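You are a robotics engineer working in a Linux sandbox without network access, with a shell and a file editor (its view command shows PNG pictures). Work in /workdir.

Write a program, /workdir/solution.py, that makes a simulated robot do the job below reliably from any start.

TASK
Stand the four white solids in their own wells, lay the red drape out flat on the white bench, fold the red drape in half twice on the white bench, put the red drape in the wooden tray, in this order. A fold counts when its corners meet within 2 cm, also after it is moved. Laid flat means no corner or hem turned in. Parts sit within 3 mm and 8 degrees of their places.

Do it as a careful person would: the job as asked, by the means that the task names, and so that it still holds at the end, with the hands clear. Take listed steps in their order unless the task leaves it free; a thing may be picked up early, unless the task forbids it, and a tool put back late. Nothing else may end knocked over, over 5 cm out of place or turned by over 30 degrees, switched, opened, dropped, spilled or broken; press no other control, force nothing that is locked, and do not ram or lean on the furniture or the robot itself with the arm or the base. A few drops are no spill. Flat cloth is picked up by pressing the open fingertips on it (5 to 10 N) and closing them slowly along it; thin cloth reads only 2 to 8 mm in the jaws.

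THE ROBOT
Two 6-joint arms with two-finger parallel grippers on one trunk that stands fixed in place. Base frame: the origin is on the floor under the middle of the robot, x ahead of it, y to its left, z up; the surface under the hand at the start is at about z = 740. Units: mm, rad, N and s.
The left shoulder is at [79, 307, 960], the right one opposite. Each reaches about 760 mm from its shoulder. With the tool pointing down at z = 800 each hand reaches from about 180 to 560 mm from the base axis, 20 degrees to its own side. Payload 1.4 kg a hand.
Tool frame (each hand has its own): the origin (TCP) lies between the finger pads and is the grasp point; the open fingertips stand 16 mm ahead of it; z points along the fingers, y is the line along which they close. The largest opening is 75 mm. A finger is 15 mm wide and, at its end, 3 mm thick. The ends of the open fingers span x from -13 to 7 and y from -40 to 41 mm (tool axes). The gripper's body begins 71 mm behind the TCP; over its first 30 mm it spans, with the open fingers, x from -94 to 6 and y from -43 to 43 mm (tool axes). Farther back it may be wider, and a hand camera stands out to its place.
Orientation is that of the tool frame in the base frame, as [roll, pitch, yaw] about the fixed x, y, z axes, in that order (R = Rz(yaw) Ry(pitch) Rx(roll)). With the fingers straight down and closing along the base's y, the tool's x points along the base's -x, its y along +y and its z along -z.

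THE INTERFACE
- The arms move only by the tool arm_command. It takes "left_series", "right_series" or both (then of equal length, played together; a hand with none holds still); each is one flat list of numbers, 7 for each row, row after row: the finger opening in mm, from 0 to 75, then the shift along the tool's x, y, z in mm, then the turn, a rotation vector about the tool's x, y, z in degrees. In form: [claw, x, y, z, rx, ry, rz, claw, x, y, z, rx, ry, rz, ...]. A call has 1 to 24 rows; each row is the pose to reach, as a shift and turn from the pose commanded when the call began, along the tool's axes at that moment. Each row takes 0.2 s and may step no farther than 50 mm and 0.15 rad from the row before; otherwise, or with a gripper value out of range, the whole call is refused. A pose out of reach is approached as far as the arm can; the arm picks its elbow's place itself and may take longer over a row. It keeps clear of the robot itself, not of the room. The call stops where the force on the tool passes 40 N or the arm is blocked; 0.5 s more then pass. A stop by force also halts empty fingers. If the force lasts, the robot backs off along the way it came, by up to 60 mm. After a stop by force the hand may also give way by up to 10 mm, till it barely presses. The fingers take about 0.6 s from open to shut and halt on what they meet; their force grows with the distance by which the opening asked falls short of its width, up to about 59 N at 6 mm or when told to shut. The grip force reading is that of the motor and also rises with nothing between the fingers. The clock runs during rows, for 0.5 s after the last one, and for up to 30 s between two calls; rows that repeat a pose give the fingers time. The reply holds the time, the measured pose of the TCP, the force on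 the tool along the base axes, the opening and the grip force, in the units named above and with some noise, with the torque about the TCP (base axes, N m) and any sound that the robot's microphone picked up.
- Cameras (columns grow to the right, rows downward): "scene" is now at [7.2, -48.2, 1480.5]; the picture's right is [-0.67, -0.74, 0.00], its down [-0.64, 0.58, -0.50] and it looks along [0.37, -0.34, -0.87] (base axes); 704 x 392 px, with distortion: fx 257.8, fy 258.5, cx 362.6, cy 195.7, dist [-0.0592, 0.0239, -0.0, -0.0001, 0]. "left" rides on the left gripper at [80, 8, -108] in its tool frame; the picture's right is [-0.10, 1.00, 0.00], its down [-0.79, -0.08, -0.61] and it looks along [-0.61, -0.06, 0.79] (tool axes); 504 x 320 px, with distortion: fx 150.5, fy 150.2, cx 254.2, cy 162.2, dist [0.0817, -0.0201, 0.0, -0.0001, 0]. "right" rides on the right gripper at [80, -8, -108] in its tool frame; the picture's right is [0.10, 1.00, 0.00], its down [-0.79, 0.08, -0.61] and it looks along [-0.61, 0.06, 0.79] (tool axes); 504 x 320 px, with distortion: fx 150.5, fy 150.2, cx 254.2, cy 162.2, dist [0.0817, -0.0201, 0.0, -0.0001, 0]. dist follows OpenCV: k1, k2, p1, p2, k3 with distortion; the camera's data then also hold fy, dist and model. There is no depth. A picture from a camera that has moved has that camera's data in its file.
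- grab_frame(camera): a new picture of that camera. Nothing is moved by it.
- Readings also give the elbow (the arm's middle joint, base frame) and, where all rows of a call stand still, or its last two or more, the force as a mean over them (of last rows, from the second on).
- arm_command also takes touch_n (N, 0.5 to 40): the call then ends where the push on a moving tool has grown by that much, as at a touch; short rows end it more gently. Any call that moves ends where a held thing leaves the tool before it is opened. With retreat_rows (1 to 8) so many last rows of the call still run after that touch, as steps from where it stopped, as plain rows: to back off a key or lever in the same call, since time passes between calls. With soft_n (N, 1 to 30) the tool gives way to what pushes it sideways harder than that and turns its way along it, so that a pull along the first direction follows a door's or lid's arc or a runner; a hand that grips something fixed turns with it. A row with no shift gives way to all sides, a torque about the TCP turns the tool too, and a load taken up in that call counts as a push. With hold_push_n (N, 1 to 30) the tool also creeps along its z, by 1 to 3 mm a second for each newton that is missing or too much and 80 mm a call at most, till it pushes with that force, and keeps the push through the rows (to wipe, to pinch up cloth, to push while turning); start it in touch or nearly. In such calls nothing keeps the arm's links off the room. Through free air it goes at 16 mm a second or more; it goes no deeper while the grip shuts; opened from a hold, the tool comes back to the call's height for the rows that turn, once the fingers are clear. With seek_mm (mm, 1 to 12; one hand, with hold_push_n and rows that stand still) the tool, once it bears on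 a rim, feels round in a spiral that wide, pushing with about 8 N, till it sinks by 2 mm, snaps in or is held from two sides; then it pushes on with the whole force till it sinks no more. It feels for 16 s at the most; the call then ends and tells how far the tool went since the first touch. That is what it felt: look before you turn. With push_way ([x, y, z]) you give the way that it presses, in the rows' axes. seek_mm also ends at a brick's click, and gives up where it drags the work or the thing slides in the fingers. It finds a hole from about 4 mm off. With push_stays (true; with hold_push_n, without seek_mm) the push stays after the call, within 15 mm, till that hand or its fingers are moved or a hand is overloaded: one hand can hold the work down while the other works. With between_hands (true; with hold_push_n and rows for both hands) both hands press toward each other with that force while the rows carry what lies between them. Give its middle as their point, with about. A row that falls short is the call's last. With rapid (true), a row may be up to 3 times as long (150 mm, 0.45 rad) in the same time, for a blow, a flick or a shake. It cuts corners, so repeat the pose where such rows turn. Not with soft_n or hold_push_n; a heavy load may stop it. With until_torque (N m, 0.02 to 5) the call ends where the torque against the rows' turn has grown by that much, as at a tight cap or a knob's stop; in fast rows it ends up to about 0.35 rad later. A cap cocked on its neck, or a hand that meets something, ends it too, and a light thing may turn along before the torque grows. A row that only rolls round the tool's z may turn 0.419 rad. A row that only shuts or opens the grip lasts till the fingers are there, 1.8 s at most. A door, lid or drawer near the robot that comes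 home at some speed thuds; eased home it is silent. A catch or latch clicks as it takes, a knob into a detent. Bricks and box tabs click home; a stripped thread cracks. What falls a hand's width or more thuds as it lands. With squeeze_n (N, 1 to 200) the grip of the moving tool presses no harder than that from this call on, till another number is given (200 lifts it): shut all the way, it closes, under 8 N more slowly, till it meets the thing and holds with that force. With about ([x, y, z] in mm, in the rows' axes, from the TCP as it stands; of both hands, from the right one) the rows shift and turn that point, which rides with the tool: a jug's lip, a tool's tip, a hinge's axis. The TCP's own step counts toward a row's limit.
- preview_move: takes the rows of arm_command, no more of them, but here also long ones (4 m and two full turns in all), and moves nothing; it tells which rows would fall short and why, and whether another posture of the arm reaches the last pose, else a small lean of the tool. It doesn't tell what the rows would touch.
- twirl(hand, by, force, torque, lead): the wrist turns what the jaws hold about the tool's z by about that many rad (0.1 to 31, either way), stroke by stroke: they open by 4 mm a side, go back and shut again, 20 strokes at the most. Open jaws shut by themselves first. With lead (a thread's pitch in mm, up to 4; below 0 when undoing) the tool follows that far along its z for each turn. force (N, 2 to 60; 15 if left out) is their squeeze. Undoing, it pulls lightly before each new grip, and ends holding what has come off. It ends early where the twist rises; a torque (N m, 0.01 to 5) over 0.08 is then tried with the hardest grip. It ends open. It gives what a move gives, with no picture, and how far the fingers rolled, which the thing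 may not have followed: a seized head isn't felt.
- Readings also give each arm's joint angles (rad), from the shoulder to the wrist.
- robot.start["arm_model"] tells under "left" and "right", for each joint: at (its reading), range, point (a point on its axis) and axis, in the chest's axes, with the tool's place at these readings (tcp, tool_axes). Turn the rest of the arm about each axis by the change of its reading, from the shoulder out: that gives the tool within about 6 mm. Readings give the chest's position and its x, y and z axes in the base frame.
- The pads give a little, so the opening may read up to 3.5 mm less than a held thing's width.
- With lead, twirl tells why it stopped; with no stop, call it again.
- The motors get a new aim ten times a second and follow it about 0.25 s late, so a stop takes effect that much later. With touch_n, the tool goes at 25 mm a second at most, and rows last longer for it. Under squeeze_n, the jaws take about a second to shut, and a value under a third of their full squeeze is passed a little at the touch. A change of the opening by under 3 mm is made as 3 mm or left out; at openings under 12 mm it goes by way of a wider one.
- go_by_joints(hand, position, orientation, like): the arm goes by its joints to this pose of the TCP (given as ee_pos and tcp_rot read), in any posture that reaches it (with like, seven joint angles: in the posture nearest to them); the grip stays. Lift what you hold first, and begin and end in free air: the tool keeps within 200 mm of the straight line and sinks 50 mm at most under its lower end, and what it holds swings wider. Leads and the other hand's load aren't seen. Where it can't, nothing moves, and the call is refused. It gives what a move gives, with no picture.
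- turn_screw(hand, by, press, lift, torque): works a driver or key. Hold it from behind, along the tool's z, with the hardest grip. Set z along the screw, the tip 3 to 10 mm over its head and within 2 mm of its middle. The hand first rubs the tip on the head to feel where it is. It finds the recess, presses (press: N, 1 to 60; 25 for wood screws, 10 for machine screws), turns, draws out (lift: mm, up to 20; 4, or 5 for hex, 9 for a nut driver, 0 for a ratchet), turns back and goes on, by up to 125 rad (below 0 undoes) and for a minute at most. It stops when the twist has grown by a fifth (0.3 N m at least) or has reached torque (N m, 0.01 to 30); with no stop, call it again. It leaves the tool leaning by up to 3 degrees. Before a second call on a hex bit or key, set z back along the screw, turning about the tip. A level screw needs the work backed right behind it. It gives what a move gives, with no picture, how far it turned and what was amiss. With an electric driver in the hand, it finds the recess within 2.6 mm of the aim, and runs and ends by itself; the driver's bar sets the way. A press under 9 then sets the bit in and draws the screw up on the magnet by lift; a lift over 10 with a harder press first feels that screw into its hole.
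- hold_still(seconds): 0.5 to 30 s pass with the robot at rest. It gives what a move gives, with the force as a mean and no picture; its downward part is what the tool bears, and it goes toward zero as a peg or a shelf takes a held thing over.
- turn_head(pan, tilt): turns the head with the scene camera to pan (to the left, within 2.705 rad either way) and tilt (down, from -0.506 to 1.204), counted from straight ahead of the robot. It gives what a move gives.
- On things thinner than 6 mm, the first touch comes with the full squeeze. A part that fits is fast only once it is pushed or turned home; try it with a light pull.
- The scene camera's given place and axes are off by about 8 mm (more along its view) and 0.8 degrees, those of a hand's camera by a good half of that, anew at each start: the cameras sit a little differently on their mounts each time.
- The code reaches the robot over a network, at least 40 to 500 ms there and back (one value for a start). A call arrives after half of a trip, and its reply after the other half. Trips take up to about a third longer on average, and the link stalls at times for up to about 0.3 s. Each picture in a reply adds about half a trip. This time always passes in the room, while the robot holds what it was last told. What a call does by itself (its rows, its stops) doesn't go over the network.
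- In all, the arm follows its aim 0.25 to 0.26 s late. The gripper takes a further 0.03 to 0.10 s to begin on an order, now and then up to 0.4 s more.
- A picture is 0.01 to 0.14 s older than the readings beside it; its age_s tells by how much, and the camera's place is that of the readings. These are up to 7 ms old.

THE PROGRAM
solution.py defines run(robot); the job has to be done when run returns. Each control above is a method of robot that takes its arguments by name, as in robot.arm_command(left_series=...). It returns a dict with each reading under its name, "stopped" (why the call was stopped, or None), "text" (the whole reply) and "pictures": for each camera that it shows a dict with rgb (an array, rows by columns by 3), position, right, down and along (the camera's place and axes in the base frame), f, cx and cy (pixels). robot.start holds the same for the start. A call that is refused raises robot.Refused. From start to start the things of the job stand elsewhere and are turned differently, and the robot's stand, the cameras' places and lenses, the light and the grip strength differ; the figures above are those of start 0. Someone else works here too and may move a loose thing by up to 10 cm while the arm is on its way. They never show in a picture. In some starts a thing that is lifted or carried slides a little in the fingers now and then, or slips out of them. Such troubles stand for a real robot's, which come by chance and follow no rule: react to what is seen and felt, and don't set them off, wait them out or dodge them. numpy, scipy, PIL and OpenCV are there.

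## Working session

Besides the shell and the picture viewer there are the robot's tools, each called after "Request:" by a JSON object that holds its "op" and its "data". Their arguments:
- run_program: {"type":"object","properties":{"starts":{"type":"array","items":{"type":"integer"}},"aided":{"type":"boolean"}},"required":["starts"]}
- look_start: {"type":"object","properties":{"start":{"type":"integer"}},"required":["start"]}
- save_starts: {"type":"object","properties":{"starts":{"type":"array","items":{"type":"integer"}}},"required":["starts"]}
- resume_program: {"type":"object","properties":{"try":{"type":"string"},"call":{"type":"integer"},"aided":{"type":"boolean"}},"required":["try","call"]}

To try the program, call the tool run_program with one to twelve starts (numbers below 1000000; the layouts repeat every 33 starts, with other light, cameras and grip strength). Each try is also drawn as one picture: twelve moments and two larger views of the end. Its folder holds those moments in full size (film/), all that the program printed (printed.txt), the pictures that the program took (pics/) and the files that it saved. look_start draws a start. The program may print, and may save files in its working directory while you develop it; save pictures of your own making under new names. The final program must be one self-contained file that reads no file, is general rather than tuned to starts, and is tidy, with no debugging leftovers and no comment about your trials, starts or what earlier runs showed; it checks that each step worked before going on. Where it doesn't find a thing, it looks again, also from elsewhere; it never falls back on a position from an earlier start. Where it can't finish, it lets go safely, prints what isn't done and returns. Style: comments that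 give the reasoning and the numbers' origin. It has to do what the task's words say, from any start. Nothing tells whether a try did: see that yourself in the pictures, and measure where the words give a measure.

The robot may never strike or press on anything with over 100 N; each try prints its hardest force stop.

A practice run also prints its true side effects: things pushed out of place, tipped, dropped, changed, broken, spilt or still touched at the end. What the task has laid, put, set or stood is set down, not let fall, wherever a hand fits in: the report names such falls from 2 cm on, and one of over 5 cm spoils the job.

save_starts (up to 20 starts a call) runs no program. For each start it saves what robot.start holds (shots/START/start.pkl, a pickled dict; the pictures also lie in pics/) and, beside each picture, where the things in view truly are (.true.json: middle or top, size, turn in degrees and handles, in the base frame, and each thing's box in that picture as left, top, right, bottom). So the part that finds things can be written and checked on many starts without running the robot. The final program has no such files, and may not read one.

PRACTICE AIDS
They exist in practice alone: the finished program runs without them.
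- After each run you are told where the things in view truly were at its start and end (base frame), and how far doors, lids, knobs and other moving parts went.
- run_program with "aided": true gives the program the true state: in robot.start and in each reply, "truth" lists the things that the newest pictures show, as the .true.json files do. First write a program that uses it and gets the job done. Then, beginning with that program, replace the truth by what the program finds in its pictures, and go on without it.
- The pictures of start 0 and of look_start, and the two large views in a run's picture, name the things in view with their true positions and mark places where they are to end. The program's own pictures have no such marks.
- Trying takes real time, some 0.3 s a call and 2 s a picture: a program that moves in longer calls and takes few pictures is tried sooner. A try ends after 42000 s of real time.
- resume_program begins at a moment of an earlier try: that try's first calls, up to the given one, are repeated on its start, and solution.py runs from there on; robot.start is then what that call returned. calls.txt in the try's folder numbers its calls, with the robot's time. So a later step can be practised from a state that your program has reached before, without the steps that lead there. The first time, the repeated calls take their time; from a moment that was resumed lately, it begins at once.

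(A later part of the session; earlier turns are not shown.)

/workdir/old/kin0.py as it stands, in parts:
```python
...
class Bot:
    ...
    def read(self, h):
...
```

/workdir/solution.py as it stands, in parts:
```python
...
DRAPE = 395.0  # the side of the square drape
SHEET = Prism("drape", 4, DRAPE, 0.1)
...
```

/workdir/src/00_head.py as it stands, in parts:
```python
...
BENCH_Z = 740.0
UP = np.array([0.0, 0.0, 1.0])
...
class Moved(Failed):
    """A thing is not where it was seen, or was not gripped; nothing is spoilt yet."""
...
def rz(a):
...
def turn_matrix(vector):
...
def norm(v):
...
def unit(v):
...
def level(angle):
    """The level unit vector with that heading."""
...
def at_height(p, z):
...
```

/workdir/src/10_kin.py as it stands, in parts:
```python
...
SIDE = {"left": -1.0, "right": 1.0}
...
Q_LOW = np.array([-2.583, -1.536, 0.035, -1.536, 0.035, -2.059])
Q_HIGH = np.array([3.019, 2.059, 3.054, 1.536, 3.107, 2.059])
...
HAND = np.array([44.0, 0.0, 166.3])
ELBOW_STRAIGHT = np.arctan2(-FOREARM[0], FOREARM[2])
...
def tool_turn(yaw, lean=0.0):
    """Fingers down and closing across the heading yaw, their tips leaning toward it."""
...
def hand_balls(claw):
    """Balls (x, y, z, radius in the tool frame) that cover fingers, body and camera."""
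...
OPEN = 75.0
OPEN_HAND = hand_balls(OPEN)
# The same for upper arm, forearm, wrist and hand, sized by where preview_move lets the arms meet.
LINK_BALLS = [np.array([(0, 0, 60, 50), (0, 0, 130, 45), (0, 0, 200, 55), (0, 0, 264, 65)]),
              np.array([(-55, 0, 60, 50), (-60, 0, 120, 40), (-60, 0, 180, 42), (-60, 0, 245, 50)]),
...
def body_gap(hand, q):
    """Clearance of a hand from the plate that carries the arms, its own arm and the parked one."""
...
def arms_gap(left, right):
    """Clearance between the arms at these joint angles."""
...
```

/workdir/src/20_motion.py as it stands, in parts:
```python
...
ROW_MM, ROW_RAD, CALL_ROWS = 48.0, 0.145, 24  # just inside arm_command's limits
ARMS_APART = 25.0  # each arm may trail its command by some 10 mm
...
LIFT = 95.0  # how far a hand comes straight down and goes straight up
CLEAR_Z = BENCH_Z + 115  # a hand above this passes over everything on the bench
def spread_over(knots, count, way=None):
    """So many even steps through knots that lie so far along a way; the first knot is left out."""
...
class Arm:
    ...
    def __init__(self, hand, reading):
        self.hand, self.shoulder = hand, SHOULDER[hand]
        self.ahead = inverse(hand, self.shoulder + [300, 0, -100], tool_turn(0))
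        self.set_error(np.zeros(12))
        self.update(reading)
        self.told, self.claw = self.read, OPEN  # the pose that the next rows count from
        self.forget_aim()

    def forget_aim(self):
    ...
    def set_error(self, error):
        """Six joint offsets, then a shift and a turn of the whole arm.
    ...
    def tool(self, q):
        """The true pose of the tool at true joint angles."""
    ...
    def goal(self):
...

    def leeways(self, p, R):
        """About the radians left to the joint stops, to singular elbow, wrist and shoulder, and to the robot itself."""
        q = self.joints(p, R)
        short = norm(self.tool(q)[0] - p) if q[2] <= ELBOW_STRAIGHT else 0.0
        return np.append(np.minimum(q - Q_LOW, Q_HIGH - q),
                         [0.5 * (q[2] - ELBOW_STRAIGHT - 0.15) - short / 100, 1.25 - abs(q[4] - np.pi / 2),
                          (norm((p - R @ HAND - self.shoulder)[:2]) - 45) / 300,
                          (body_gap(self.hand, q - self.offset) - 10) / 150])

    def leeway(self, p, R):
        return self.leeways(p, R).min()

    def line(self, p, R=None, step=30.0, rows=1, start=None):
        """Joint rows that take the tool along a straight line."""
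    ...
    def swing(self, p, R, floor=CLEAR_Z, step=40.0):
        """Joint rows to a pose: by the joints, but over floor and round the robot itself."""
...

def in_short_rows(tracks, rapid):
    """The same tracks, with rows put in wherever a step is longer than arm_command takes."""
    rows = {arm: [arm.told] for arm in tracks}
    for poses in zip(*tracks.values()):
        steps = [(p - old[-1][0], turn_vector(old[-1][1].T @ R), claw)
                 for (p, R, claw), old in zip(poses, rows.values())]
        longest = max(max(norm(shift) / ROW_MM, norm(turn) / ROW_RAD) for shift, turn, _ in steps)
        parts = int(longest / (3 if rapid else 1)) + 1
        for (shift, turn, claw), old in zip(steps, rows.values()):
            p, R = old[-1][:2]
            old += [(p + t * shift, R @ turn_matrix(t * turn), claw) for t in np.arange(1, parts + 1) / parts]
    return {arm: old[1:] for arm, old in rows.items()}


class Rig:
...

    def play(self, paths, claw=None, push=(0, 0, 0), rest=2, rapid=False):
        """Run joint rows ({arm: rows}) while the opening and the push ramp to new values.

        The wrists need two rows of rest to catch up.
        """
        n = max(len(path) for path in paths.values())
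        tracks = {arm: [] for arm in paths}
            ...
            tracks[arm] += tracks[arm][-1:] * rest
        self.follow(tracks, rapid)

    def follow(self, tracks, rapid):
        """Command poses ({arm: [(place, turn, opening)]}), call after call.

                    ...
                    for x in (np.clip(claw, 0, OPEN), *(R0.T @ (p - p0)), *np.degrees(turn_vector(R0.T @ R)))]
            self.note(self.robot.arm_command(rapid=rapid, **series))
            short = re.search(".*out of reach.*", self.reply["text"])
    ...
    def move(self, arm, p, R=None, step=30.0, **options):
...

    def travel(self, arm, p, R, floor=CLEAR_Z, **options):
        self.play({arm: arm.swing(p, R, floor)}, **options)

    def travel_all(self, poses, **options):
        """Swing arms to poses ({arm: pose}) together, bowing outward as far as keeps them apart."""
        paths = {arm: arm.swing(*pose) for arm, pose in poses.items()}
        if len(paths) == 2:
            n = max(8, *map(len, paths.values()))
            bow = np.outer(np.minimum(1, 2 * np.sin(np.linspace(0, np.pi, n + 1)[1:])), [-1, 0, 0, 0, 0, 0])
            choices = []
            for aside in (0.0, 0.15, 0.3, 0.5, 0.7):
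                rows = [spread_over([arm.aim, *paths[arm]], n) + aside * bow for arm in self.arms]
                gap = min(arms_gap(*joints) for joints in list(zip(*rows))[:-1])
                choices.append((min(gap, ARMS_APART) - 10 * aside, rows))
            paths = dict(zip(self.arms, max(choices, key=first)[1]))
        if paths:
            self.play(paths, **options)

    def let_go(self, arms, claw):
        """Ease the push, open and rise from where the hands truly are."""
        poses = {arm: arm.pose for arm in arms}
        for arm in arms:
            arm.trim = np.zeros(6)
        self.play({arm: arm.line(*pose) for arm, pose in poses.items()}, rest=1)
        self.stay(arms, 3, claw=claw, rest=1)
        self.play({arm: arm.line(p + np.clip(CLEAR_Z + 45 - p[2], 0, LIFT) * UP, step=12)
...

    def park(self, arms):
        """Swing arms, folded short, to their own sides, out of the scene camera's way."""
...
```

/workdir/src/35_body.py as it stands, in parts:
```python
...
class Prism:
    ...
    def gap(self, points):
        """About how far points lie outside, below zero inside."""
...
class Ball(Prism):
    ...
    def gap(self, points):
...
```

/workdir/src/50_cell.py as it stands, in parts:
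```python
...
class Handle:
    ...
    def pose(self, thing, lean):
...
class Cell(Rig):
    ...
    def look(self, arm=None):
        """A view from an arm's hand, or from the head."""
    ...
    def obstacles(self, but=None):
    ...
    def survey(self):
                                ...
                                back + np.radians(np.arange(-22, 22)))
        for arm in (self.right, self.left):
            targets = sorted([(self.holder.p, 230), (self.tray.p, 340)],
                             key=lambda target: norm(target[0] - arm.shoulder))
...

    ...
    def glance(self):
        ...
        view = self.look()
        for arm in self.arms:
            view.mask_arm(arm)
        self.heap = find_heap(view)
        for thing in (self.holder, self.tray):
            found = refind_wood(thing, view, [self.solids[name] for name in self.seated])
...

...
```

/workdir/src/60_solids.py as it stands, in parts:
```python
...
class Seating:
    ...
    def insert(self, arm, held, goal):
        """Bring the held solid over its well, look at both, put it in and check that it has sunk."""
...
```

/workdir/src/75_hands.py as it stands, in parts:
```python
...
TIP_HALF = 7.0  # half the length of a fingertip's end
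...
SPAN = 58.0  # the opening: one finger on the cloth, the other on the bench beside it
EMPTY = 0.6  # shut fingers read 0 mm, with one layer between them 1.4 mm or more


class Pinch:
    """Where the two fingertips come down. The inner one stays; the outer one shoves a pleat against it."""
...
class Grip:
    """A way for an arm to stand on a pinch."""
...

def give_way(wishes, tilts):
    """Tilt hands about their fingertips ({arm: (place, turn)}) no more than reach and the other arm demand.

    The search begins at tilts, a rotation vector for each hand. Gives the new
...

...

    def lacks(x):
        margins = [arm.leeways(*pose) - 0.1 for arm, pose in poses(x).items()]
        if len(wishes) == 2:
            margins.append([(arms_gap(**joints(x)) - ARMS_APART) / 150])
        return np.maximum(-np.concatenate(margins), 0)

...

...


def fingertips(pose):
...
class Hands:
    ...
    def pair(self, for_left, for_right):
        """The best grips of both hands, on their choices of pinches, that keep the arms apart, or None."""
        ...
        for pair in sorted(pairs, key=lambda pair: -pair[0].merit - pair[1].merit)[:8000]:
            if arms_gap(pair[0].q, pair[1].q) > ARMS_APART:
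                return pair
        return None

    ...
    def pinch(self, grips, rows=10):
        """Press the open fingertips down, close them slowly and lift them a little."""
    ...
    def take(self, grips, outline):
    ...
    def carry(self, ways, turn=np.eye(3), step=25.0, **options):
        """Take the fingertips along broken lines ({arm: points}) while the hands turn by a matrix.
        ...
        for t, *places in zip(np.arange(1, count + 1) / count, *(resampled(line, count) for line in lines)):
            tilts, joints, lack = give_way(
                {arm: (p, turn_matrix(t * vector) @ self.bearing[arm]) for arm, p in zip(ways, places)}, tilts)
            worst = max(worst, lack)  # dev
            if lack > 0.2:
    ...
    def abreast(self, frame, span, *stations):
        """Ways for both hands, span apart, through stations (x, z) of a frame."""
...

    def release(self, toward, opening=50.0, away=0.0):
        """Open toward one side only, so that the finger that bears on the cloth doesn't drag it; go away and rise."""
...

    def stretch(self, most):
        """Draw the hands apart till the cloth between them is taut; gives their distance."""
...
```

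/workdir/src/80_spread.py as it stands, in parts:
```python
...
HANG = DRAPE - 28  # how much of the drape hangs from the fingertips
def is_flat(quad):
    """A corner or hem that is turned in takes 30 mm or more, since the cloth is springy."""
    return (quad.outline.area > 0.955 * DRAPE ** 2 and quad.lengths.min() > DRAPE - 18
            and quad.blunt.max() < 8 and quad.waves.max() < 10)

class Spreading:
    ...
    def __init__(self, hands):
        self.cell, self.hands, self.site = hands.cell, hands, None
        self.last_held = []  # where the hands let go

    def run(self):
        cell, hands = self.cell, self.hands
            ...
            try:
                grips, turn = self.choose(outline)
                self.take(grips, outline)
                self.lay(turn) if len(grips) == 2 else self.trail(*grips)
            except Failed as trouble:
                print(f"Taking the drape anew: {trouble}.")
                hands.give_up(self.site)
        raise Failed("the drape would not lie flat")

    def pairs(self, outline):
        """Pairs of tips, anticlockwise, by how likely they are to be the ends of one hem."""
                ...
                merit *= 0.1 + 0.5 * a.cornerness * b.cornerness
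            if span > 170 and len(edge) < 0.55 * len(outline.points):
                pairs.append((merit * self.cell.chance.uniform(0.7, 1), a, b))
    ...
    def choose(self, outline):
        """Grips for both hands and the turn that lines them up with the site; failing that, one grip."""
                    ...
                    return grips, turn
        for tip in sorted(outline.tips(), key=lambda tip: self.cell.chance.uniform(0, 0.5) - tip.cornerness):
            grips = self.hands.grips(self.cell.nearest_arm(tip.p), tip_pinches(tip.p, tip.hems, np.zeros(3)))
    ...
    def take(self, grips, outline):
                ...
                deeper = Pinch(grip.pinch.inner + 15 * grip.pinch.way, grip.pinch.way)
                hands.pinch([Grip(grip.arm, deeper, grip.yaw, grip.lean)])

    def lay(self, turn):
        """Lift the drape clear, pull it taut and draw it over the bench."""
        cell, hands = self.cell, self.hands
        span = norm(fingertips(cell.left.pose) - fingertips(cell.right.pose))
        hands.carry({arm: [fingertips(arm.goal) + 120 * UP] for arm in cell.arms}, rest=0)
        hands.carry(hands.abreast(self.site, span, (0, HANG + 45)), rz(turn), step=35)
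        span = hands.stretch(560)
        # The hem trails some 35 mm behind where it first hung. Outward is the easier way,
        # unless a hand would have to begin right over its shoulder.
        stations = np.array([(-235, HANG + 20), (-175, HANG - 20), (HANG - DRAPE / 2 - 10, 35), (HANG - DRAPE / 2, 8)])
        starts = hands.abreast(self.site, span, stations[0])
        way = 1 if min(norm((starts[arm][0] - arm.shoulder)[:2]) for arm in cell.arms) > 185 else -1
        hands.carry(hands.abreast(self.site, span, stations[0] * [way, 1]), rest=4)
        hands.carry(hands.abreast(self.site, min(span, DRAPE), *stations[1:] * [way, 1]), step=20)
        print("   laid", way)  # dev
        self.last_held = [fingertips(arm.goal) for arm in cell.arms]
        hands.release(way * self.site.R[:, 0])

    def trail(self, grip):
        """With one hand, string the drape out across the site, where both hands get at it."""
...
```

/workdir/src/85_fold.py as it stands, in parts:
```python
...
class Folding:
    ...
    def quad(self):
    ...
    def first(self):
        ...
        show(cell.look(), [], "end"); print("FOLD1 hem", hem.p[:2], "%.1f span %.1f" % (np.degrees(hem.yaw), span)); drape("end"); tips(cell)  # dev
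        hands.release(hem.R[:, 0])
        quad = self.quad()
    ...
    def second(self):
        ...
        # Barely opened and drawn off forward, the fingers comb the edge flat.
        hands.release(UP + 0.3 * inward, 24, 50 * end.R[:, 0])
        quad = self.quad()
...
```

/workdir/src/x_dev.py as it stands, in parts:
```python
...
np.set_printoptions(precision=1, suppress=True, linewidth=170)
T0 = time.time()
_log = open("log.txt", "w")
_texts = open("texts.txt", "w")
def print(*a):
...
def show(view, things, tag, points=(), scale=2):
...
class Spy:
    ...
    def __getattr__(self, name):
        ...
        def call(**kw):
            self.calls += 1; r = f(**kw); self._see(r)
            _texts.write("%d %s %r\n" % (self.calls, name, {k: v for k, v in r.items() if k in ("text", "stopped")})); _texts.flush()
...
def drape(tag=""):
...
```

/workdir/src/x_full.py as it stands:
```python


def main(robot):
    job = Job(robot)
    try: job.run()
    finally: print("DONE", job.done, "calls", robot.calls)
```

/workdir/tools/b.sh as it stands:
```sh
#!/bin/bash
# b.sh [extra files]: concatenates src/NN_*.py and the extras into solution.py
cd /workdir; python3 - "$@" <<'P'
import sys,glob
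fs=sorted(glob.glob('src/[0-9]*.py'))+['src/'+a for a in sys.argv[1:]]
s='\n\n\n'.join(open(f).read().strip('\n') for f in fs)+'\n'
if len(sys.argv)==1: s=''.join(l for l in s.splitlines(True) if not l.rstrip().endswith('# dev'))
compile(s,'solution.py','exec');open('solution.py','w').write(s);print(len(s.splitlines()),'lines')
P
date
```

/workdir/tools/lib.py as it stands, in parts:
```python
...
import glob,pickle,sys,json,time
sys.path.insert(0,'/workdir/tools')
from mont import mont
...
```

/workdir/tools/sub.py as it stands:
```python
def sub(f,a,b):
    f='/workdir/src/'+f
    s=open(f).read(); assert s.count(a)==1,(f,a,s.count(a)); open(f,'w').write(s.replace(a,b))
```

View /workdir/v/a.png

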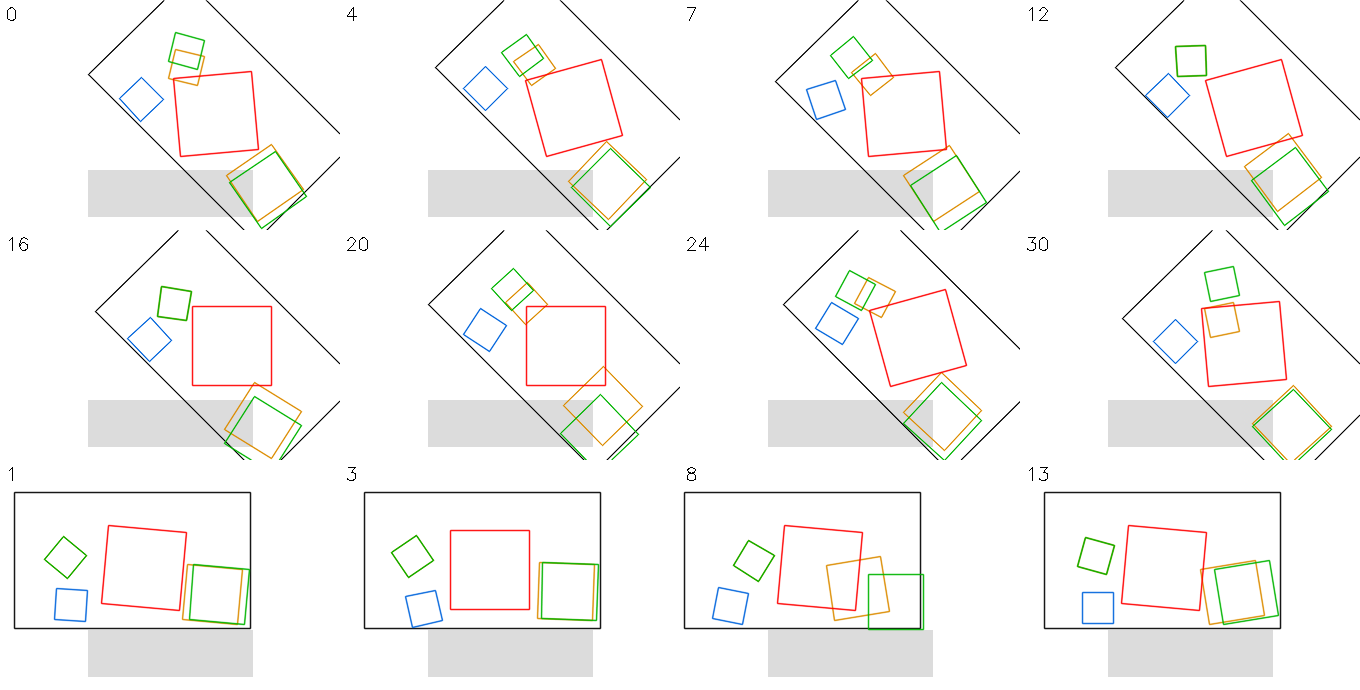

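```bash
cd /workdir && cat > /tmp/e.py <<'E'
import sys; sys.path.insert(0,'/workdir/tools')
from sub import sub
def between(f,a,b,new):
    p='/workdir/src/'+f; s=open(p).read(); i=s.index(a); j=s.index(b,i) if b else len(s)
    open(p,'w').write(s[:i]+new+s[j:])
f='20_motion.py'
sub(f,'def in_short_rows(tracks, rapid):','def in_short_rows(tracks):')
sub(f,'''        longest = max(max(norm(shift) / ROW_MM, norm(turn) / ROW_RAD) for shift, turn, _ in steps)
        parts = int(longest / (3 if rapid else 1)) + 1
''','''        parts = int(max(max(norm(shift) / ROW_MM, norm(turn) / ROW_RAD) for shift, turn, _ in steps)) + 1
''')
sub(f,', rest=2, rapid=False):',', rest=2):')
sub(f,'self.follow(tracks, rapid)','self.follow(tracks)')
sub(f,'def follow(self, tracks, rapid):','def follow(self, tracks):')
sub(f,'in_short_rows(tracks, rapid)','in_short_rows(tracks)')
sub(f,'arm_command(rapid=rapid, **series)','arm_command(**series)')
sub(f,'''        self.set_error(np.zeros(12))
''','''        self.set_error(np.zeros(12))
        self.wall = level(0), 1000.0  # the way to the wall behind the bench and its distance, once they are known
''')
between(f,'    def leeways(','    def leeway(','''    def leeways(self, p, R):
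        """About the radians left to the joint stops, to singular elbow, wrist and shoulder, to robot, wall and bench."""
        q = self.joints(p, R)
        short = norm(self.tool(q)[0] - p) if q[2] <= ELBOW_STRAIGHT else 0.0
        centres, radii = p + OPEN_HAND[:, :3] @ R.T, OPEN_HAND[:, 3]
        return np.append(np.minimum(q - Q_LOW, Q_HIGH - q),
                         [0.5 * (q[2] - ELBOW_STRAIGHT - 0.15) - short / 100, 1.25 - abs(q[4] - np.pi / 2),
                          (norm((p - R @ HAND - self.shoulder)[:2]) - 45) / 300,
                          (body_gap(self.hand, q - self.offset) - 10) / 150,
                          (self.wall[1] - centres @ self.wall[0] - radii).min() / 200,
                          (centres[:, 2] - radii - BENCH_Z)[BEHIND_FINGERS].min() / 70])

''')
between(f,'    def travel(self','    def let_go(','''    def travel(self, arm, p, R, floor=CLEAR_Z, **options):
        self.travel_all({arm: (p, R)}, floor, **options)

    def travel_all(self, poses, floor=CLEAR_Z, **options):
        """Swing arms to poses ({arm: pose}), bowing outward or one after the other if that keeps them apart."""
        def gaps(rows):
            return np.array([arms_gap(*(dict(zip(rows, row)).get(arm, arm.aim) for arm in self.arms))
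                             for row in zip(*rows.values())])

        paths = {arm: [arm.aim, *arm.swing(*pose, floor)] for arm, pose in poses.items()}
        n, choices = max(map(len, paths.values())) - 1, []
        bow = np.outer(np.minimum(1, 2 * np.sin(np.linspace(0, np.pi, n + 1)[1:])), [-1, 0, 0, 0, 0, 0])
        enough = min(ARMS_APART, *gaps({arm: (path[0], path[-1]) for arm, path in paths.items()})) - 2
        for aside, late in itertools.product((0.0, 0.15, 0.3, 0.5, 0.7), (None, *paths)[:2 * len(paths) - 1]):
            rows = {arm: spread_over(path, n) + aside * bow for arm, path in paths.items()}
            if aside and min(arm.leeway(*arm.tool(q)) for arm in rows for q in rows[arm]) < 0:
                continue
            if late:
                rows = {arm: np.pad(rows[arm], [(n, 0) if arm is late else (0, n), (0, 0)], "edge") for arm in rows}
            choices.append((gaps(rows).min(), rows))
            if choices[-1][0] > enough:
                break
        self.play(max(choices, key=first)[1], **options)

''')
between(f,'    def park(self',None,'''    def back_off(self, arms):
        """After a stop: take the hands a little up and to their own sides, as far as they go."""
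        for arm in arms:
            arm.forget_aim()
            try:
                self.move(arm, arm.goal[0] + [0, -30 * SIDE[arm.hand], 40], step=8)
            except Stopped as trouble:
                print(f"The {arm.hand} hand is held up: {trouble}")

    def park(self, arms, tries=4):
        """Swing arms, folded short, to their own sides, out of the scene camera's way."""
        poses = {}
        for arm in arms:
            yaw = -SIDE[arm.hand] * np.radians(118)
            place = arm.shoulder + 210 * level(yaw) + 20 * UP
            if norm(arm.goal[0] - place) > 30:
                poses[arm] = place, tool_turn(yaw)
        try:
            if poses:
                self.travel_all(poses)
        except Stopped:
            if tries == 1:
                raise
            self.back_off(poses)
            self.park(arms, tries - 1)
''')
sub('10_kin.py','''OPEN_HAND = hand_balls(OPEN)
''','''OPEN_HAND = hand_balls(OPEN)
BEHIND_FINGERS = OPEN_HAND[:, 2] < -70
''')
f='75_hands.py'
sub(f,'''def give_way(wishes, tilts):
    """Tilt hands about their fingertips ({arm: (place, turn)}) no more than reach and the other arm demand.
''','''def give_way(wishes, tilts, obstacles=()):
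    """Tilt hands about their fingertips ({arm: (place, turn)}) no more than reach, obstacles and each other demand.
''')
sub(f,'''        if len(wishes) == 2:
''','''        for p, R in poses(x).values():
            balls = OPEN_HAND[BEHIND_FINGERS]
            margins += [[(thing.gap(p + balls[:, :3] @ R.T) - balls[:, 3] - 12).min() / 100] for thing in obstacles]
        if len(wishes) == 2:
''')
sub(f,'''            tilts, joints, lack = give_way(
                {arm: (p, turn_matrix(t * vector) @ self.bearing[arm]) for arm, p in zip(ways, places)}, tilts)
''','''            near = [thing for thing in self.cell.obstacles(but=SHEET) if thing.gap(np.array(places)).min() < 180]
            tilts, joints, lack = give_way(
                {arm: (p, turn_matrix(t * vector) @ self.bearing[arm]) for arm, p in zip(ways, places)}, tilts, near)
''')
sub(f,'''            if arms_gap(pair[0].q, pair[1].q) > ARMS_APART:
                return pair
''','''            if (arms_gap(pair[0].q, pair[1].q) > ARMS_APART
                    and arms_gap(*(grip.arm.joints(*grip.pose(LIFT)) for grip in pair)) > ARMS_APART):
                return pair
''')
between(f,'    def release(self','    def stretch(','''    def release(self, toward, opening=50.0, comb=()):
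        """Open toward one side only, so that the finger that bears on the cloth doesn't drag it, and rise.

        The pinched hem stands up between the fingers and would topple back. To comb it flat,
        the fingertips first pass points that are given from where they are, with heights over the bench.
        """
        paths, ways, middle = {}, {}, np.mean([arm.goal[0] for arm in self.held], 0)
        for arm in self.held:
            p, R = arm.goal
            out = opening / 2 * R[:, 1] * np.sign(R[:, 1] @ (toward + 0.5 * unit(p - middle)))
            shift = out + 2 * max(0.0, -out[2]) * UP
            paths[arm] = arm.line(p + shift, rows=5)
            foot = at_height(fingertips((p + shift, R)), BENCH_Z + abs(out[2]) + TIP_HALF * abs(R[2, 0]))
            ways[arm] = [fingertips((p + shift, R))] + [foot + point for point in comb]
        self.cell.play(paths, claw=opening)
        self.carry({arm: way + [way[-1] + LIFT * UP] for arm, way in ways.items()}, step=10)
        self.held = {}

    def give_up(self, site):
        """After a mishap: lower what is still held onto the site, and get the hands clear."""
        cell = self.cell
        self.held = {arm: grip for arm, grip in self.held.items() if arm.claw == 0 and arm.width > EMPTY}
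        idle = [arm for arm in cell.arms if arm not in self.held]
        try:
            if idle:
                cell.let_go(idle, SPAN)
                cell.park(idle)
            if self.held:
                tips = {arm: fingertips(arm.goal) for arm in self.held}
                middle = np.mean(list(tips.values()), 0)
                # Cloth that hangs is drawn out over the site; cloth that lies is left there.
                way = [at_height(middle, BENCH_Z + 20)]
                if middle[2] > CLEAR_Z:
                    way = site.place(np.array([[-60, 0, middle[2] - BENCH_Z], [130, 0, 20]]))
                self.carry({arm: tip - middle + np.array(way) for arm, tip in tips.items()}, step=20)
                self.release(site.R[:, 0])
        except Failed as trouble:
            print(f"Letting go where the hands are: {trouble}.")
            cell.back_off(cell.arms)
            cell.let_go(cell.arms, SPAN)
            self.held = {}

''')
f='80_spread.py'
sub(f,'''    return (quad.outline.area > 0.955 * DRAPE ** 2 and quad.lengths.min() > DRAPE - 18
            and quad.blunt.max() < 8 and quad.waves.max() < 10)''','''    return (quad.outline.area > 0.965 * DRAPE ** 2 and quad.lengths.min() > DRAPE - 15
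            and quad.blunt.max() < 12 and quad.waves.max() < 10)''')
sub(f,'''        self.last_held = []  # where the hands let go
''','''        self.last_held = []  # where the hands let go
        self.missed = []     # where they have got no hold since then
''')
sub(f,'''                grips, turn = self.choose(outline)
                self.take(grips, outline)
                self.lay(turn) if len(grips) == 2 else self.trail(*grips)
''','''                grips, turn = self.choose(outline)
                self.missed += [grip.pinch.inner for grip in grips]
                self.take(grips, outline)
                self.lay(turn) if len(grips) == 2 else self.trail(*grips)
                self.missed = []
''')
sub(f,'''            if span > 170 and''','''            merit *= self.promise(a) * self.promise(b)
            if span > 170 and''')
sub(f,'''    def pairs(self''','''    def promise(self, tip):
        """A factor that makes a tip the less worth trying, the more often it has been tried in vain."""
        return 0.3 ** sum(norm(tip.p - p) < 60 for p in self.missed)

    def pairs(self''')
sub(f,'''key=lambda tip: self.cell.chance.uniform(0, 0.5) - tip.cornerness):''','''reverse=True,
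                          key=lambda tip: self.promise(tip) * (tip.cornerness + self.cell.chance.uniform(0, 0.5))):''')
between(f,'''                hands.pinch([Grip(grip.arm, deeper''','    def trail','''                hands.pinch([Grip(grip.arm, deeper, grip.yaw, grip.lean)])
                if grip.arm.width < EMPTY:
                    raise Moved("the fingers got no cloth")

    def lay(self, turn):
        """Lift the drape clear, pull it taut and draw it over the bench, away from the robot."""
        cell, hands, site = self.cell, self.hands, self.site
        span = norm(fingertips(cell.left.pose) - fingertips(cell.right.pose))
        hands.carry({arm: [fingertips(arm.goal) + 120 * UP] for arm in cell.arms}, rest=0)
        hands.carry(hands.abreast(site, span, (-60, HANG + 45)), rz(turn), step=35)
        span = hands.stretch(560)
        # The lower hem trails some 35 mm behind where it first hung.
        hands.carry(hands.abreast(site, span, (max(-230, NEAREST_X - site.p[0]), HANG + 22)), rest=6)
        hands.carry(hands.abreast(site, min(span, DRAPE), (-160, HANG - 20), (150, 35), (165, 14)), step=28)
        drape("laid"); show(cell.look(), [], "laid")  # dev
        self.last_held = [fingertips(arm.goal) for arm in cell.arms]
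        hands.release(site.R[:, 0], COMB_OPENING, COMB @ site.R.T)

''')
sub('75_hands.py','''1.4 mm or more
''','''1.4 mm or more
COMB_OPENING = 24.0
COMB = np.array([[18.0, 0, 7], [50, 0, 4]])  # past the 30 mm that a pinch takes up, just over one layer
''')
sub('85_fold.py','hands.release(UP + 0.3 * inward, 24, 50 * end.R[:, 0])','hands.release(UP + 0.3 * inward, COMB_OPENING, COMB @ end.R.T + 8 * UP)')
sub('85_fold.py','hands.release(hem.R[:, 0])','hands.release(hem.R[:, 0], COMB_OPENING, COMB @ hem.R.T + 4 * UP)')
E
python3 /tmp/e.py; cat >> tools/sub.py <<'E'
def between(f,a,b,new):
    p='/workdir/src/'+f; s=open(p).read(); i=s.index(a); j=s.index(b,i) if b else len(s)
    open(p,'w').write(s[:i]+new+s[j:])
E
grep -n "^SIDE" src/10_kin.py; python3 - <<'E'
import sys; sys.path.insert(0,'/workdir/tools')
from sub import sub
sub('50_cell.py','''        for arm in (self.right, self.left):
            targets''','''        for arm in self.arms:
            arm.wall = self.bench.R[:, 0], self.bench.R[:, 0] @ self.bench.p + self.bench.across / 2
        for arm in (self.right, self.left):
            targets''')
E
tools/b.sh x_dev.py x_full.py
```

```text
5:SIDE = {"left": -1.0, "right": 1.0}
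2659 lines
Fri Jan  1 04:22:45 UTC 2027
```

```bash
cd /workdir && python3 - <<'E'
import sys; sys.path.insert(0,'/workdir/tools')
from sub import sub
sub('x_dev.py','''            self.calls += 1; r = f''','''            if time.time() - T0 > LIMIT: raise TimeoutError("dev limit")
            self.calls += 1; r = f''')
sub('x_dev.py','T0 = time.time()\n','T0, LIMIT = time.time(), 3300\n')
E
tools/b.sh x_dev.py x_full.py
cat > tools/sum.sh <<'E'
#!/bin/bash
# sum.sh RUN: the main events of each start
cd /workdir; for d in runs/$1_start*; do echo "== $d"; grep -E "^[A-Z][a-z]|SEATED|GAPS|DONE|Error|Failed|^site|^shift|^  !|^real" $d/log.txt | cut -c1-${2:-130} | uniq | head -${3:-40}; grep "DRAPE spread" $d/log.txt | sed 's/.*open \([0-9.]*\).*/\1/' | tr '\n' ' '; echo; done
E
chmod +x tools/sum.sh
```

```text
2660 lines
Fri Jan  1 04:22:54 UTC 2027
```

Request:
{"op": "run_program", "data": {"starts": [100,101,102,103,104,106], "aided": true}}

```text
start 100: the program ran to its end; ended at 1109 s after 566 calls; force stops 3, the hardest at 120 N; side effects: none; picture: runs/066_start100/film.png
truly, at the start (base frame, mm): wooden holder middle [511.0, 524.0, 752.0], turned 50.0 degrees; white cube middle [234.0, 455.0, 770.0], turned -93.0 degrees; white cylinder middle [388.0, 456.0, 764.0], turned -86.0 degrees; white six-sided prism middle [321.0, 588.0, 776.0], turned -102.0 degrees; white ball middle [238.0, 539.0, 774.0], turned -93.0 degrees; red drape middle [443.0, 166.0, 758.0], its own corners [[483.0, 195.0, 740.0], [377.0, 268.0, 745.0], [440.0, 133.0, 741.0], [558.0, 116.0, 741.0]], 23% lying open; drape tray top [326.0, -211.0, 745.0], turned -95.0 degrees; parts board middle [276.0, 494.0, 747.0], turned -93.0 degrees; wooden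 tray middle [326.0, -211.0, 754.0], turned -95.0 degrees
truly, at the end (base frame, mm): wooden holder middle [510.0, 523.0, 752.0], turned 50.0 degrees; white cylinder middle [456.0, 517.0, 783.0], turned 82.0 degrees; red drape middle [518.0, 147.0, 742.0], its own corners [[371.0, 376.0, 741.0], [673.0, 298.0, 744.0], [619.0, -73.0, 749.0], [323.0, 7.0, 741.0]], 89% lying open; white bench top [496.0, 190.0, 740.0], turned 90.0 degrees; drape tray top [331.0, -248.0, 745.0], turned -97.0 degrees; wooden tray middle [331.0, -248.0, 754.0], turned -97.0 degrees

start 101: the program ran to its end; ended at 597 s after 315 calls; force stops 4, the hardest at 49 N; side effects: none; picture: runs/066_start101/film.png
truly, at the start (base frame, mm): wooden holder middle [478.0, 643.0, 752.0], turned 172.0 degrees; white cube middle [232.0, 490.0, 770.0], turned -103.0 degrees; white cylinder middle [347.0, 537.0, 780.0], turned -168.0 degrees; white six-sided prism middle [307.0, 627.0, 776.0], turned 104.0 degrees; white ball middle [220.0, 584.0, 774.0], turned -98.0 degrees; red drape middle [452.0, 211.0, 764.0], its own corners [[483.0, 237.0, 741.0], [382.0, 309.0, 741.0], [442.0, 174.0, 742.0], [541.0, 133.0, 741.0]], 22% lying open; white bench top [496.0, 240.0, 740.0], turned 90.0 degrees; drape tray top [363.0, -5.0, 745.0], turned -81.0 degrees; parts board middle [254.0, 537.0, 747.0], turned -98.0 degrees; wooden tray middle [363.0, -5.0, 754.0], turned -81.0 degrees
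truly, at the end (base frame, mm): wooden holder middle [468.0, 637.0, 752.0], turned 172.0 degrees; white cube middle [510.0, 669.0, 770.0], turned -8.0 degrees; white cylinder middle [499.0, 593.0, 783.0], turned -166.0 degrees; white six-sided prism middle [424.0, 605.0, 779.0], turned 112.0 degrees; white ball middle [436.0, 680.0, 781.0], turned 27.0 degrees; red drape middle [467.0, 86.0, 750.0], its own corners [[355.0, 134.0, 741.0], [643.0, 225.0, 741.0], [465.0, -13.0, 741.0], [325.0, 59.0, 743.0]], 50% lying open; white bench top [496.0, 240.0, 740.0], turned 90.0 degrees; drape tray top [283.0, -246.0, 745.0], turned -90.0 degrees; wooden tray middle [283.0, -246.0, 754.0], turned -90.0 degrees; parts board middle [255.0, 537.0, 747.0], turned -98.0 degrees

start 102: the program ran to its end; ended at 1336 s after 682 calls; force stops 1, the hardest at 40 N; side effects: none; picture: runs/066_start102/film.png
truly, at the start (base frame, mm): wooden holder middle [518.0, 488.0, 752.0], turned 123.0 degrees; white cube middle [228.0, 381.0, 770.0], turned -77.0 degrees; white cylinder middle [336.0, 376.0, 783.0], turned 109.0 degrees; white six-sided prism middle [278.0, 503.0, 779.0], turned -68.0 degrees; white ball middle [209.0, 463.0, 774.0], turned -77.0 degrees; red drape middle [380.0, 122.0, 759.0], its own corners [[412.0, 154.0, 741.0], [303.0, 226.0, 741.0], [370.0, 54.0, 741.0], [491.0, 42.0, 741.0]], 25% lying open; white bench top [496.0, 140.0, 740.0], turned 90.0 degrees; drape tray top [343.0, -281.0, 745.0], turned -92.0 degrees; parts board middle [257.0, 431.0, 747.0], turned -77.0 degrees; wooden tray middle [343.0, -281.0, 754.0], turned -92.0 degrees
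truly, at the end (base frame, mm): wooden holder middle [516.0, 488.0, 752.0], turned 123.0 degrees; white cube middle [568.0, 477.0, 770.0], turned 34.0 degrees; white cylinder middle [504.0, 435.0, 783.0], turned -175.0 degrees; white six-sided prism middle [463.0, 498.0, 779.0], turned -117.0 degrees; white ball middle [527.0, 541.0, 781.0], turned 14.0 degrees; red drape middle [455.0, 88.0, 743.0], its own corners [[293.0, -17.0, 766.0], [629.0, -48.0, 758.0], [594.0, 274.0, 744.0], [277.0, 249.0, 751.0]], 77% lying open; white bench top [496.0, 140.0, 740.0], turned 90.0 degrees; drape tray top [345.0, -285.0, 745.0], turned -92.0 degrees; parts board middle [267.0, 432.0, 747.0], turned -76.0 degrees

start 103: the program ran to its end; ended at 2927 s after 1301 calls; force stops 0; side effects: none; picture: runs/066_start103/film.png
truly, at the start (base frame, mm): wooden holder middle [675.0, -124.0, 752.0], turned -144.0 degrees; white cube middle [500.0, 125.0, 770.0], turned -140.0 degrees; white cylinder middle [552.0, 65.0, 783.0], turned -140.0 degrees; white six-sided prism middle [616.0, 119.0, 779.0], turned -140.0 degrees; white ball middle [564.0, 180.0, 774.0], turned -140.0 degrees; red drape middle [442.0, -210.0, 760.0], its own corners [[471.0, -201.0, 743.0], [428.0, -83.0, 741.0], [404.0, -267.0, 741.0], [458.0, -322.0, 741.0]], 24% lying open; white bench top [485.0, -287.0, 740.0], turned 45.0 degrees; wooden tray middle [97.0, -487.0, 754.0], turned -133.0 degrees; parts board middle [558.0, 122.0, 747.0], turned -140.0 degrees
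truly, at the end (base frame, mm): wooden holder middle [632.0, -133.0, 752.0], turned -142.0 degrees; white cube middle [638.0, -80.0, 770.0], turned -141.0 degrees; white cylinder middle [552.0, 65.0, 783.0], turned -140.0 degrees; white six-sided prism middle [616.0, 119.0, 779.0], turned -140.0 degrees; white ball middle [564.0, 180.0, 774.0], turned -140.0 degrees; red drape middle [442.0, -210.0, 760.0], its own corners [[471.0, -201.0, 743.0], [428.0, -83.0, 741.0], [404.0, -267.0, 741.0], [458.0, -322.0, 741.0]], 24% lying open; white bench top [485.0, -287.0, 740.0], turned 45.0 degrees; drape tray top [97.0, -487.0, 745.0], turned -133.0 degrees; parts board middle [558.0, 122.0, 747.0], turned -140.0 degrees; wooden tray middle [97.0, -487.0, 754.0], turned -133.0 degrees

start 104: the program ran to its end; ended at 1379 s after 652 calls; force stops 3, the hardest at 42 N; side effects: drape tray was pushed out of place; picture: runs/066_start104/film.png
truly, at the start (base frame, mm): wooden holder middle [525.0, 410.0, 752.0], turned 157.0 degrees; white cube middle [226.0, 429.0, 770.0], turned -84.0 degrees; white cylinder middle [305.0, 437.0, 783.0], turned -84.0 degrees; white six-sided prism middle [318.0, 531.0, 779.0], turned -72.0 degrees; white ball middle [217.0, 512.0, 774.0], turned -84.0 degrees; red drape middle [380.0, 162.0, 762.0], its own corners [[400.0, 188.0, 740.0], [295.0, 250.0, 741.0], [379.0, 95.0, 741.0], [499.0, 101.0, 743.0]], 23% lying open; white bench top [496.0, 140.0, 740.0], turned 90.0 degrees; drape tray top [319.0, -105.0, 745.0], turned -96.0 degrees; parts board middle [261.0, 475.0, 747.0], turned -84.0 degrees; wooden tray middle [319.0, -105.0, 754.0], turned -96.0 degrees
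truly, at the end (base frame, mm): wooden holder middle [523.0, 411.0, 752.0], turned 158.0 degrees; white cylinder middle [542.0, 365.0, 786.0], turned -124.0 degrees; red drape middle [535.0, 80.0, 745.0], its own corners [[591.0, -97.0, 760.0], [409.0, -54.0, 740.0], [413.0, 291.0, 753.0], [577.0, 214.0, 741.0]], 57% lying open; white bench top [496.0, 140.0, 740.0], turned 90.0 degrees; wooden tray middle [357.0, -333.0, 754.0], turned -99.0 degrees; parts board middle [262.0, 474.0, 747.0], turned -84.0 degrees

start 106: the program ran to its end; ended at 1571 s after 702 calls; force stops 0; side effects: none; picture: runs/066_start106/film.png
truly, at the start (base frame, mm): wooden holder middle [627.0, -114.0, 752.0], turned 38.0 degrees; white cube middle [450.0, 145.0, 770.0], turned -162.0 degrees; white cylinder middle [475.0, 69.0, 783.0], turned -162.0 degrees; white six-sided prism middle [555.0, 95.0, 779.0], turned -162.0 degrees; white ball middle [530.0, 171.0, 774.0], turned -162.0 degrees; red drape middle [311.0, -259.0, 759.0], its own corners [[362.0, -270.0, 741.0], [337.0, -134.0, 741.0], [288.0, -278.0, 741.0], [317.0, -384.0, 741.0]], 24% lying open; white bench top [414.0, -287.0, 740.0], turned 45.0 degrees; wooden tray middle [82.0, -457.0, 754.0], turned -147.0 degrees; parts board middle [502.0, 120.0, 747.0], turned -162.0 degrees
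truly, at the end (base frame, mm): wooden holder middle [622.0, -116.0, 752.0], turned 37.0 degrees; white cube middle [614.0, -168.0, 770.0], turned -144.0 degrees; white cylinder middle [475.0, 69.0, 783.0], turned -162.0 degrees; white six-sided prism middle [548.0, 97.0, 779.0], turned -161.0 degrees; white ball middle [530.0, 171.0, 774.0], turned -162.0 degrees; red drape middle [311.0, -259.0, 759.0], its own corners [[362.0, -270.0, 741.0], [337.0, -134.0, 741.0], [288.0, -278.0, 741.0], [317.0, -384.0, 741.0]], 24% lying open; white bench top [414.0, -287.0, 740.0], turned 45.0 degrees; drape tray top [82.0, -457.0, 745.0], turned -147.0 degrees; parts board middle [503.0, 120.0, 747.0], turned -162.0 degrees; wooden tray middle [82.0, -457.0, 754.0], turned -147.0 degrees
```

```bash
cd /workdir; tools/sum.sh 066 120 22
```

```text
== runs/066_start100
SEATED call 161 real 272
site [460. 130.] -5 0.34 1 [array([0., 0.]), array([  0. , -34.7])]
shift tray [  0.  -34.7] 0 0.97 right [-137.    0.   -2.] 5.0 -5 call 163
  ! stopped in row 19 (left hand): the arm was blocked; the commanded pose is now the measured one [24, 24.3]
  ! stopped in row 3 (left hand): the force on the tool passed its limit at 40 N (the readings are from after the stop);
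Taking the drape anew: stopped in row 3 (left hand): the force on the tool passed its limit at 40 N (the readings are fr
  ! stopped in row 4 (right hand): the force on the tool passed its limit at 120 N (the readings are from after the stop
Taking the drape anew: stopped in row 4 (right hand): the force on the tool passed its limit at 120 N (the readings are 
  ! left hand out of reach, approached as far as the arm can: row 2 (row 2: the arm would meet the other arm; short by 1
The commanded pose is taken from the reading: it found no way there; nothing moved
Taking the drape anew: left hand out of reach, approached as far as the arm can: row 2 (row 2: the arm would meet the ot
  ! left hand out of reach, approached as far as the arm can: row 12 (row 12: joint 4 at its end (1 is at the shoulder);
Taking the drape anew: left hand out of reach, approached as far as the arm can: row 12 (row 12: joint 4 at its end (1 i
Taking the drape anew: the drape no longer lies where it was seen.
  ! stopped in row 4 (left hand): the held thing left the tool; the commanded pose is now the measured one [0, 1.9]
DONE 1 calls 566
Traceback (most recent call last):
<run_path>.Failed: the drape would not lie flat
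real 1835
0.23 0.72 0.72 0.7 0.67 0.54 0.84 0.98 0.98 0.97 0.97 0.97 0.98 0.98 0.98 0.98 
== runs/066_start101
The cube does not sit in its well.
The cylinder does not sit in its well.
The ball does not sit in its well.
  ! stopped in row 2 (left hand): the arm was blocked; the commanded pose is now the measured one [43.2]
The ball does not sit in its well.
SEATED call 262 real 446
site [460. 130.] -5 1.13 7 [array([0., 0.]), array([ -86.7, -242.7])]
shift tray [ -86.7 -242.7] -9 0.92 left [105. 137.  -2.] 5.0 20 call 264
  ! stopped in row 5 (left hand): the force on the tool passed its limit at 40 N (the readings are from after the stop);
Taking the drape anew: stopped in row 5 (left hand): the force on the tool passed its limit at 40 N (the readings are fr
  ! stopped in row 4 (left hand): the force on the tool passed its limit at 40 N (the readings are from after the stop);
Letting go where the hands are: stopped in row 4 (left hand): the force on the tool passed its limit at 40 N (the readin
  ! stopped in row 6 (left hand): the force on the tool passed its limit at 49 N (the readings are from after the stop);
The left hand is held up: stopped in row 6 (left hand): the force on the tool passed its limit at 49 N (the readings are
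  ! stopped in row 7 (left hand): the force on the tool passed its limit at 40 N (the readings are from after the stop);
DONE 1 calls 315
Traceback (most recent call last):
During handling of the above exception, another exception occurred:
Traceback (most recent call last):
During handling of the above exception, another exception occurred:
Traceback (most recent call last):
real 730
0.49 
== runs/066_start102
  ! stopped in row 2 (left hand): the arm was blocked (hand on something outside); the commanded pose is now the measure
Looking for the cube again: stopped in row 2 (left hand): the arm was blocked (hand on something outside); the commanded
Looking for the cylinder again: it is not where it was seen.
Looking for the ball again: it is not where it was seen.
SEATED call 232 real 359
site [450. 100.] 0 0.20 1 [array([0., 0.]), array([0., 0.])]
  ! stopped in row 7 (left hand): the held thing left the tool; the commanded pose is now the measured one [0, 10.5]
Taking the drape anew: the drape has slipped from the fingers.
  ! right hand out of reach, approached as far as the arm can: row 15 (row 15: joint 4 at its end (1 is at the shoulder)
Taking the drape anew: right hand out of reach, approached as far as the arm can: row 15 (row 15: joint 4 at its end (1 
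  ! right hand out of reach, approached as far as the arm can: row 1 (row 1: joint 4 at its end (1 is at the shoulder); 
Letting go where the hands are: right hand out of reach, approached as far as the arm can: row 1 (row 1: joint 4 at its 
  ! stopped in row 3 (left hand): the force on the tool passed its limit at 40 N (the readings are from after the stop);
Taking the drape anew: stopped in row 3 (left hand): the force on the tool passed its limit at 40 N (the readings are fr
DONE 1 calls 682
Traceback (most recent call last):
<run_path>.Failed: the drape would not lie flat
real 2314
0.25 0.22 0.49 0.52 0.52 0.84 0.85 0.75 0.93 0.91 0.78 0.79 0.23 0.58 0.96 0.85 
== runs/066_start103
shift holder [-40.5 -11.5] 0 0.62 right [ 38. -67.   0.] 16.0 30 call 59
  ! stopped in row 4 (right hand): the held thing left the tool; the commanded pose is now the measured one [0]
shift holder [-42.9 -14.7] 0 0.59 right [ 38. -67.   0.] 16.0 30 call 76
Looking for the six-sided prism again: it is not where it was seen.
DONE 0 calls 1301
Traceback (most recent call last):
<run_path>.Failed: the solids would not all go into their wells
real 2026

== runs/066_start104
SEATED call 197 real 349
site [450.  60.] 0 0.84 1 [array([0., 0.]), array([   0. , -225.3])]
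shift tray [   0.  -225.3] 0 0.96 right [-137.  -35.   -2.] 5.0 0 call 200
  ! stopped in row 7 (left hand): the arm was blocked (hand on something outside); the commanded pose is now the measure
  ! stopped in row 7 (left hand): the arm was blocked; the commanded pose is now the measured one [24.2, 24.2]
Taking the drape anew: the drape no longer lies where it was seen.
  ! left hand out of reach, approached as far as the arm can: row 2 (row 2: joint 6 at its end (1 is at the shoulder); s
Taking the drape anew: left hand out of reach, approached as far as the arm can: row 2 (row 2: joint 6 at its end (1 is 
  ! stopped in row 5 (left hand): the held thing left the tool; the commanded pose is now the measured one [0, 2.1]
  ! stopped in row 2 (left hand): the force on the tool passed its limit at 40 N (the readings are from after the stop);
Taking the drape anew: stopped in row 2 (left hand): the force on the tool passed its limit at 40 N (the readings are fr
  ! stopped in row 4 (left hand): the force on the tool passed its limit at 42 N (the readings are from after the stop);
Letting go where the hands are: stopped in row 4 (left hand): the force on the tool passed its limit at 42 N (the readin
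DONE 1 calls 652
Traceback (most recent call last):
<run_path>.Failed: the drape would not lie flat
real 2321
0.24 0.8 0.93 0.84 0.91 0.96 0.97 0.86 0.87 0.88 0.88 0.88 0.96 0.97 0.84 0.44 
== runs/066_start106
  ! left hand out of reach, approached as far as the arm can: row 15 (row 15: the arm would meet the robot's body; short
Looking from where the left arm stopped: left hand out of reach, approached as far as the arm can: row 15 (row 15: the a
Looking for the cube again: it is not where it was seen.
Looking for the six-sided prism again: it is not where it was seen.
Putting the six-sided prism back: its well is out of reach now.
Looking for the six-sided prism again: it is not where it was seen.
DONE 0 calls 702
Traceback (most recent call last):
<run_path>.Failed: the solids would not all go into their wells
real 1132
```

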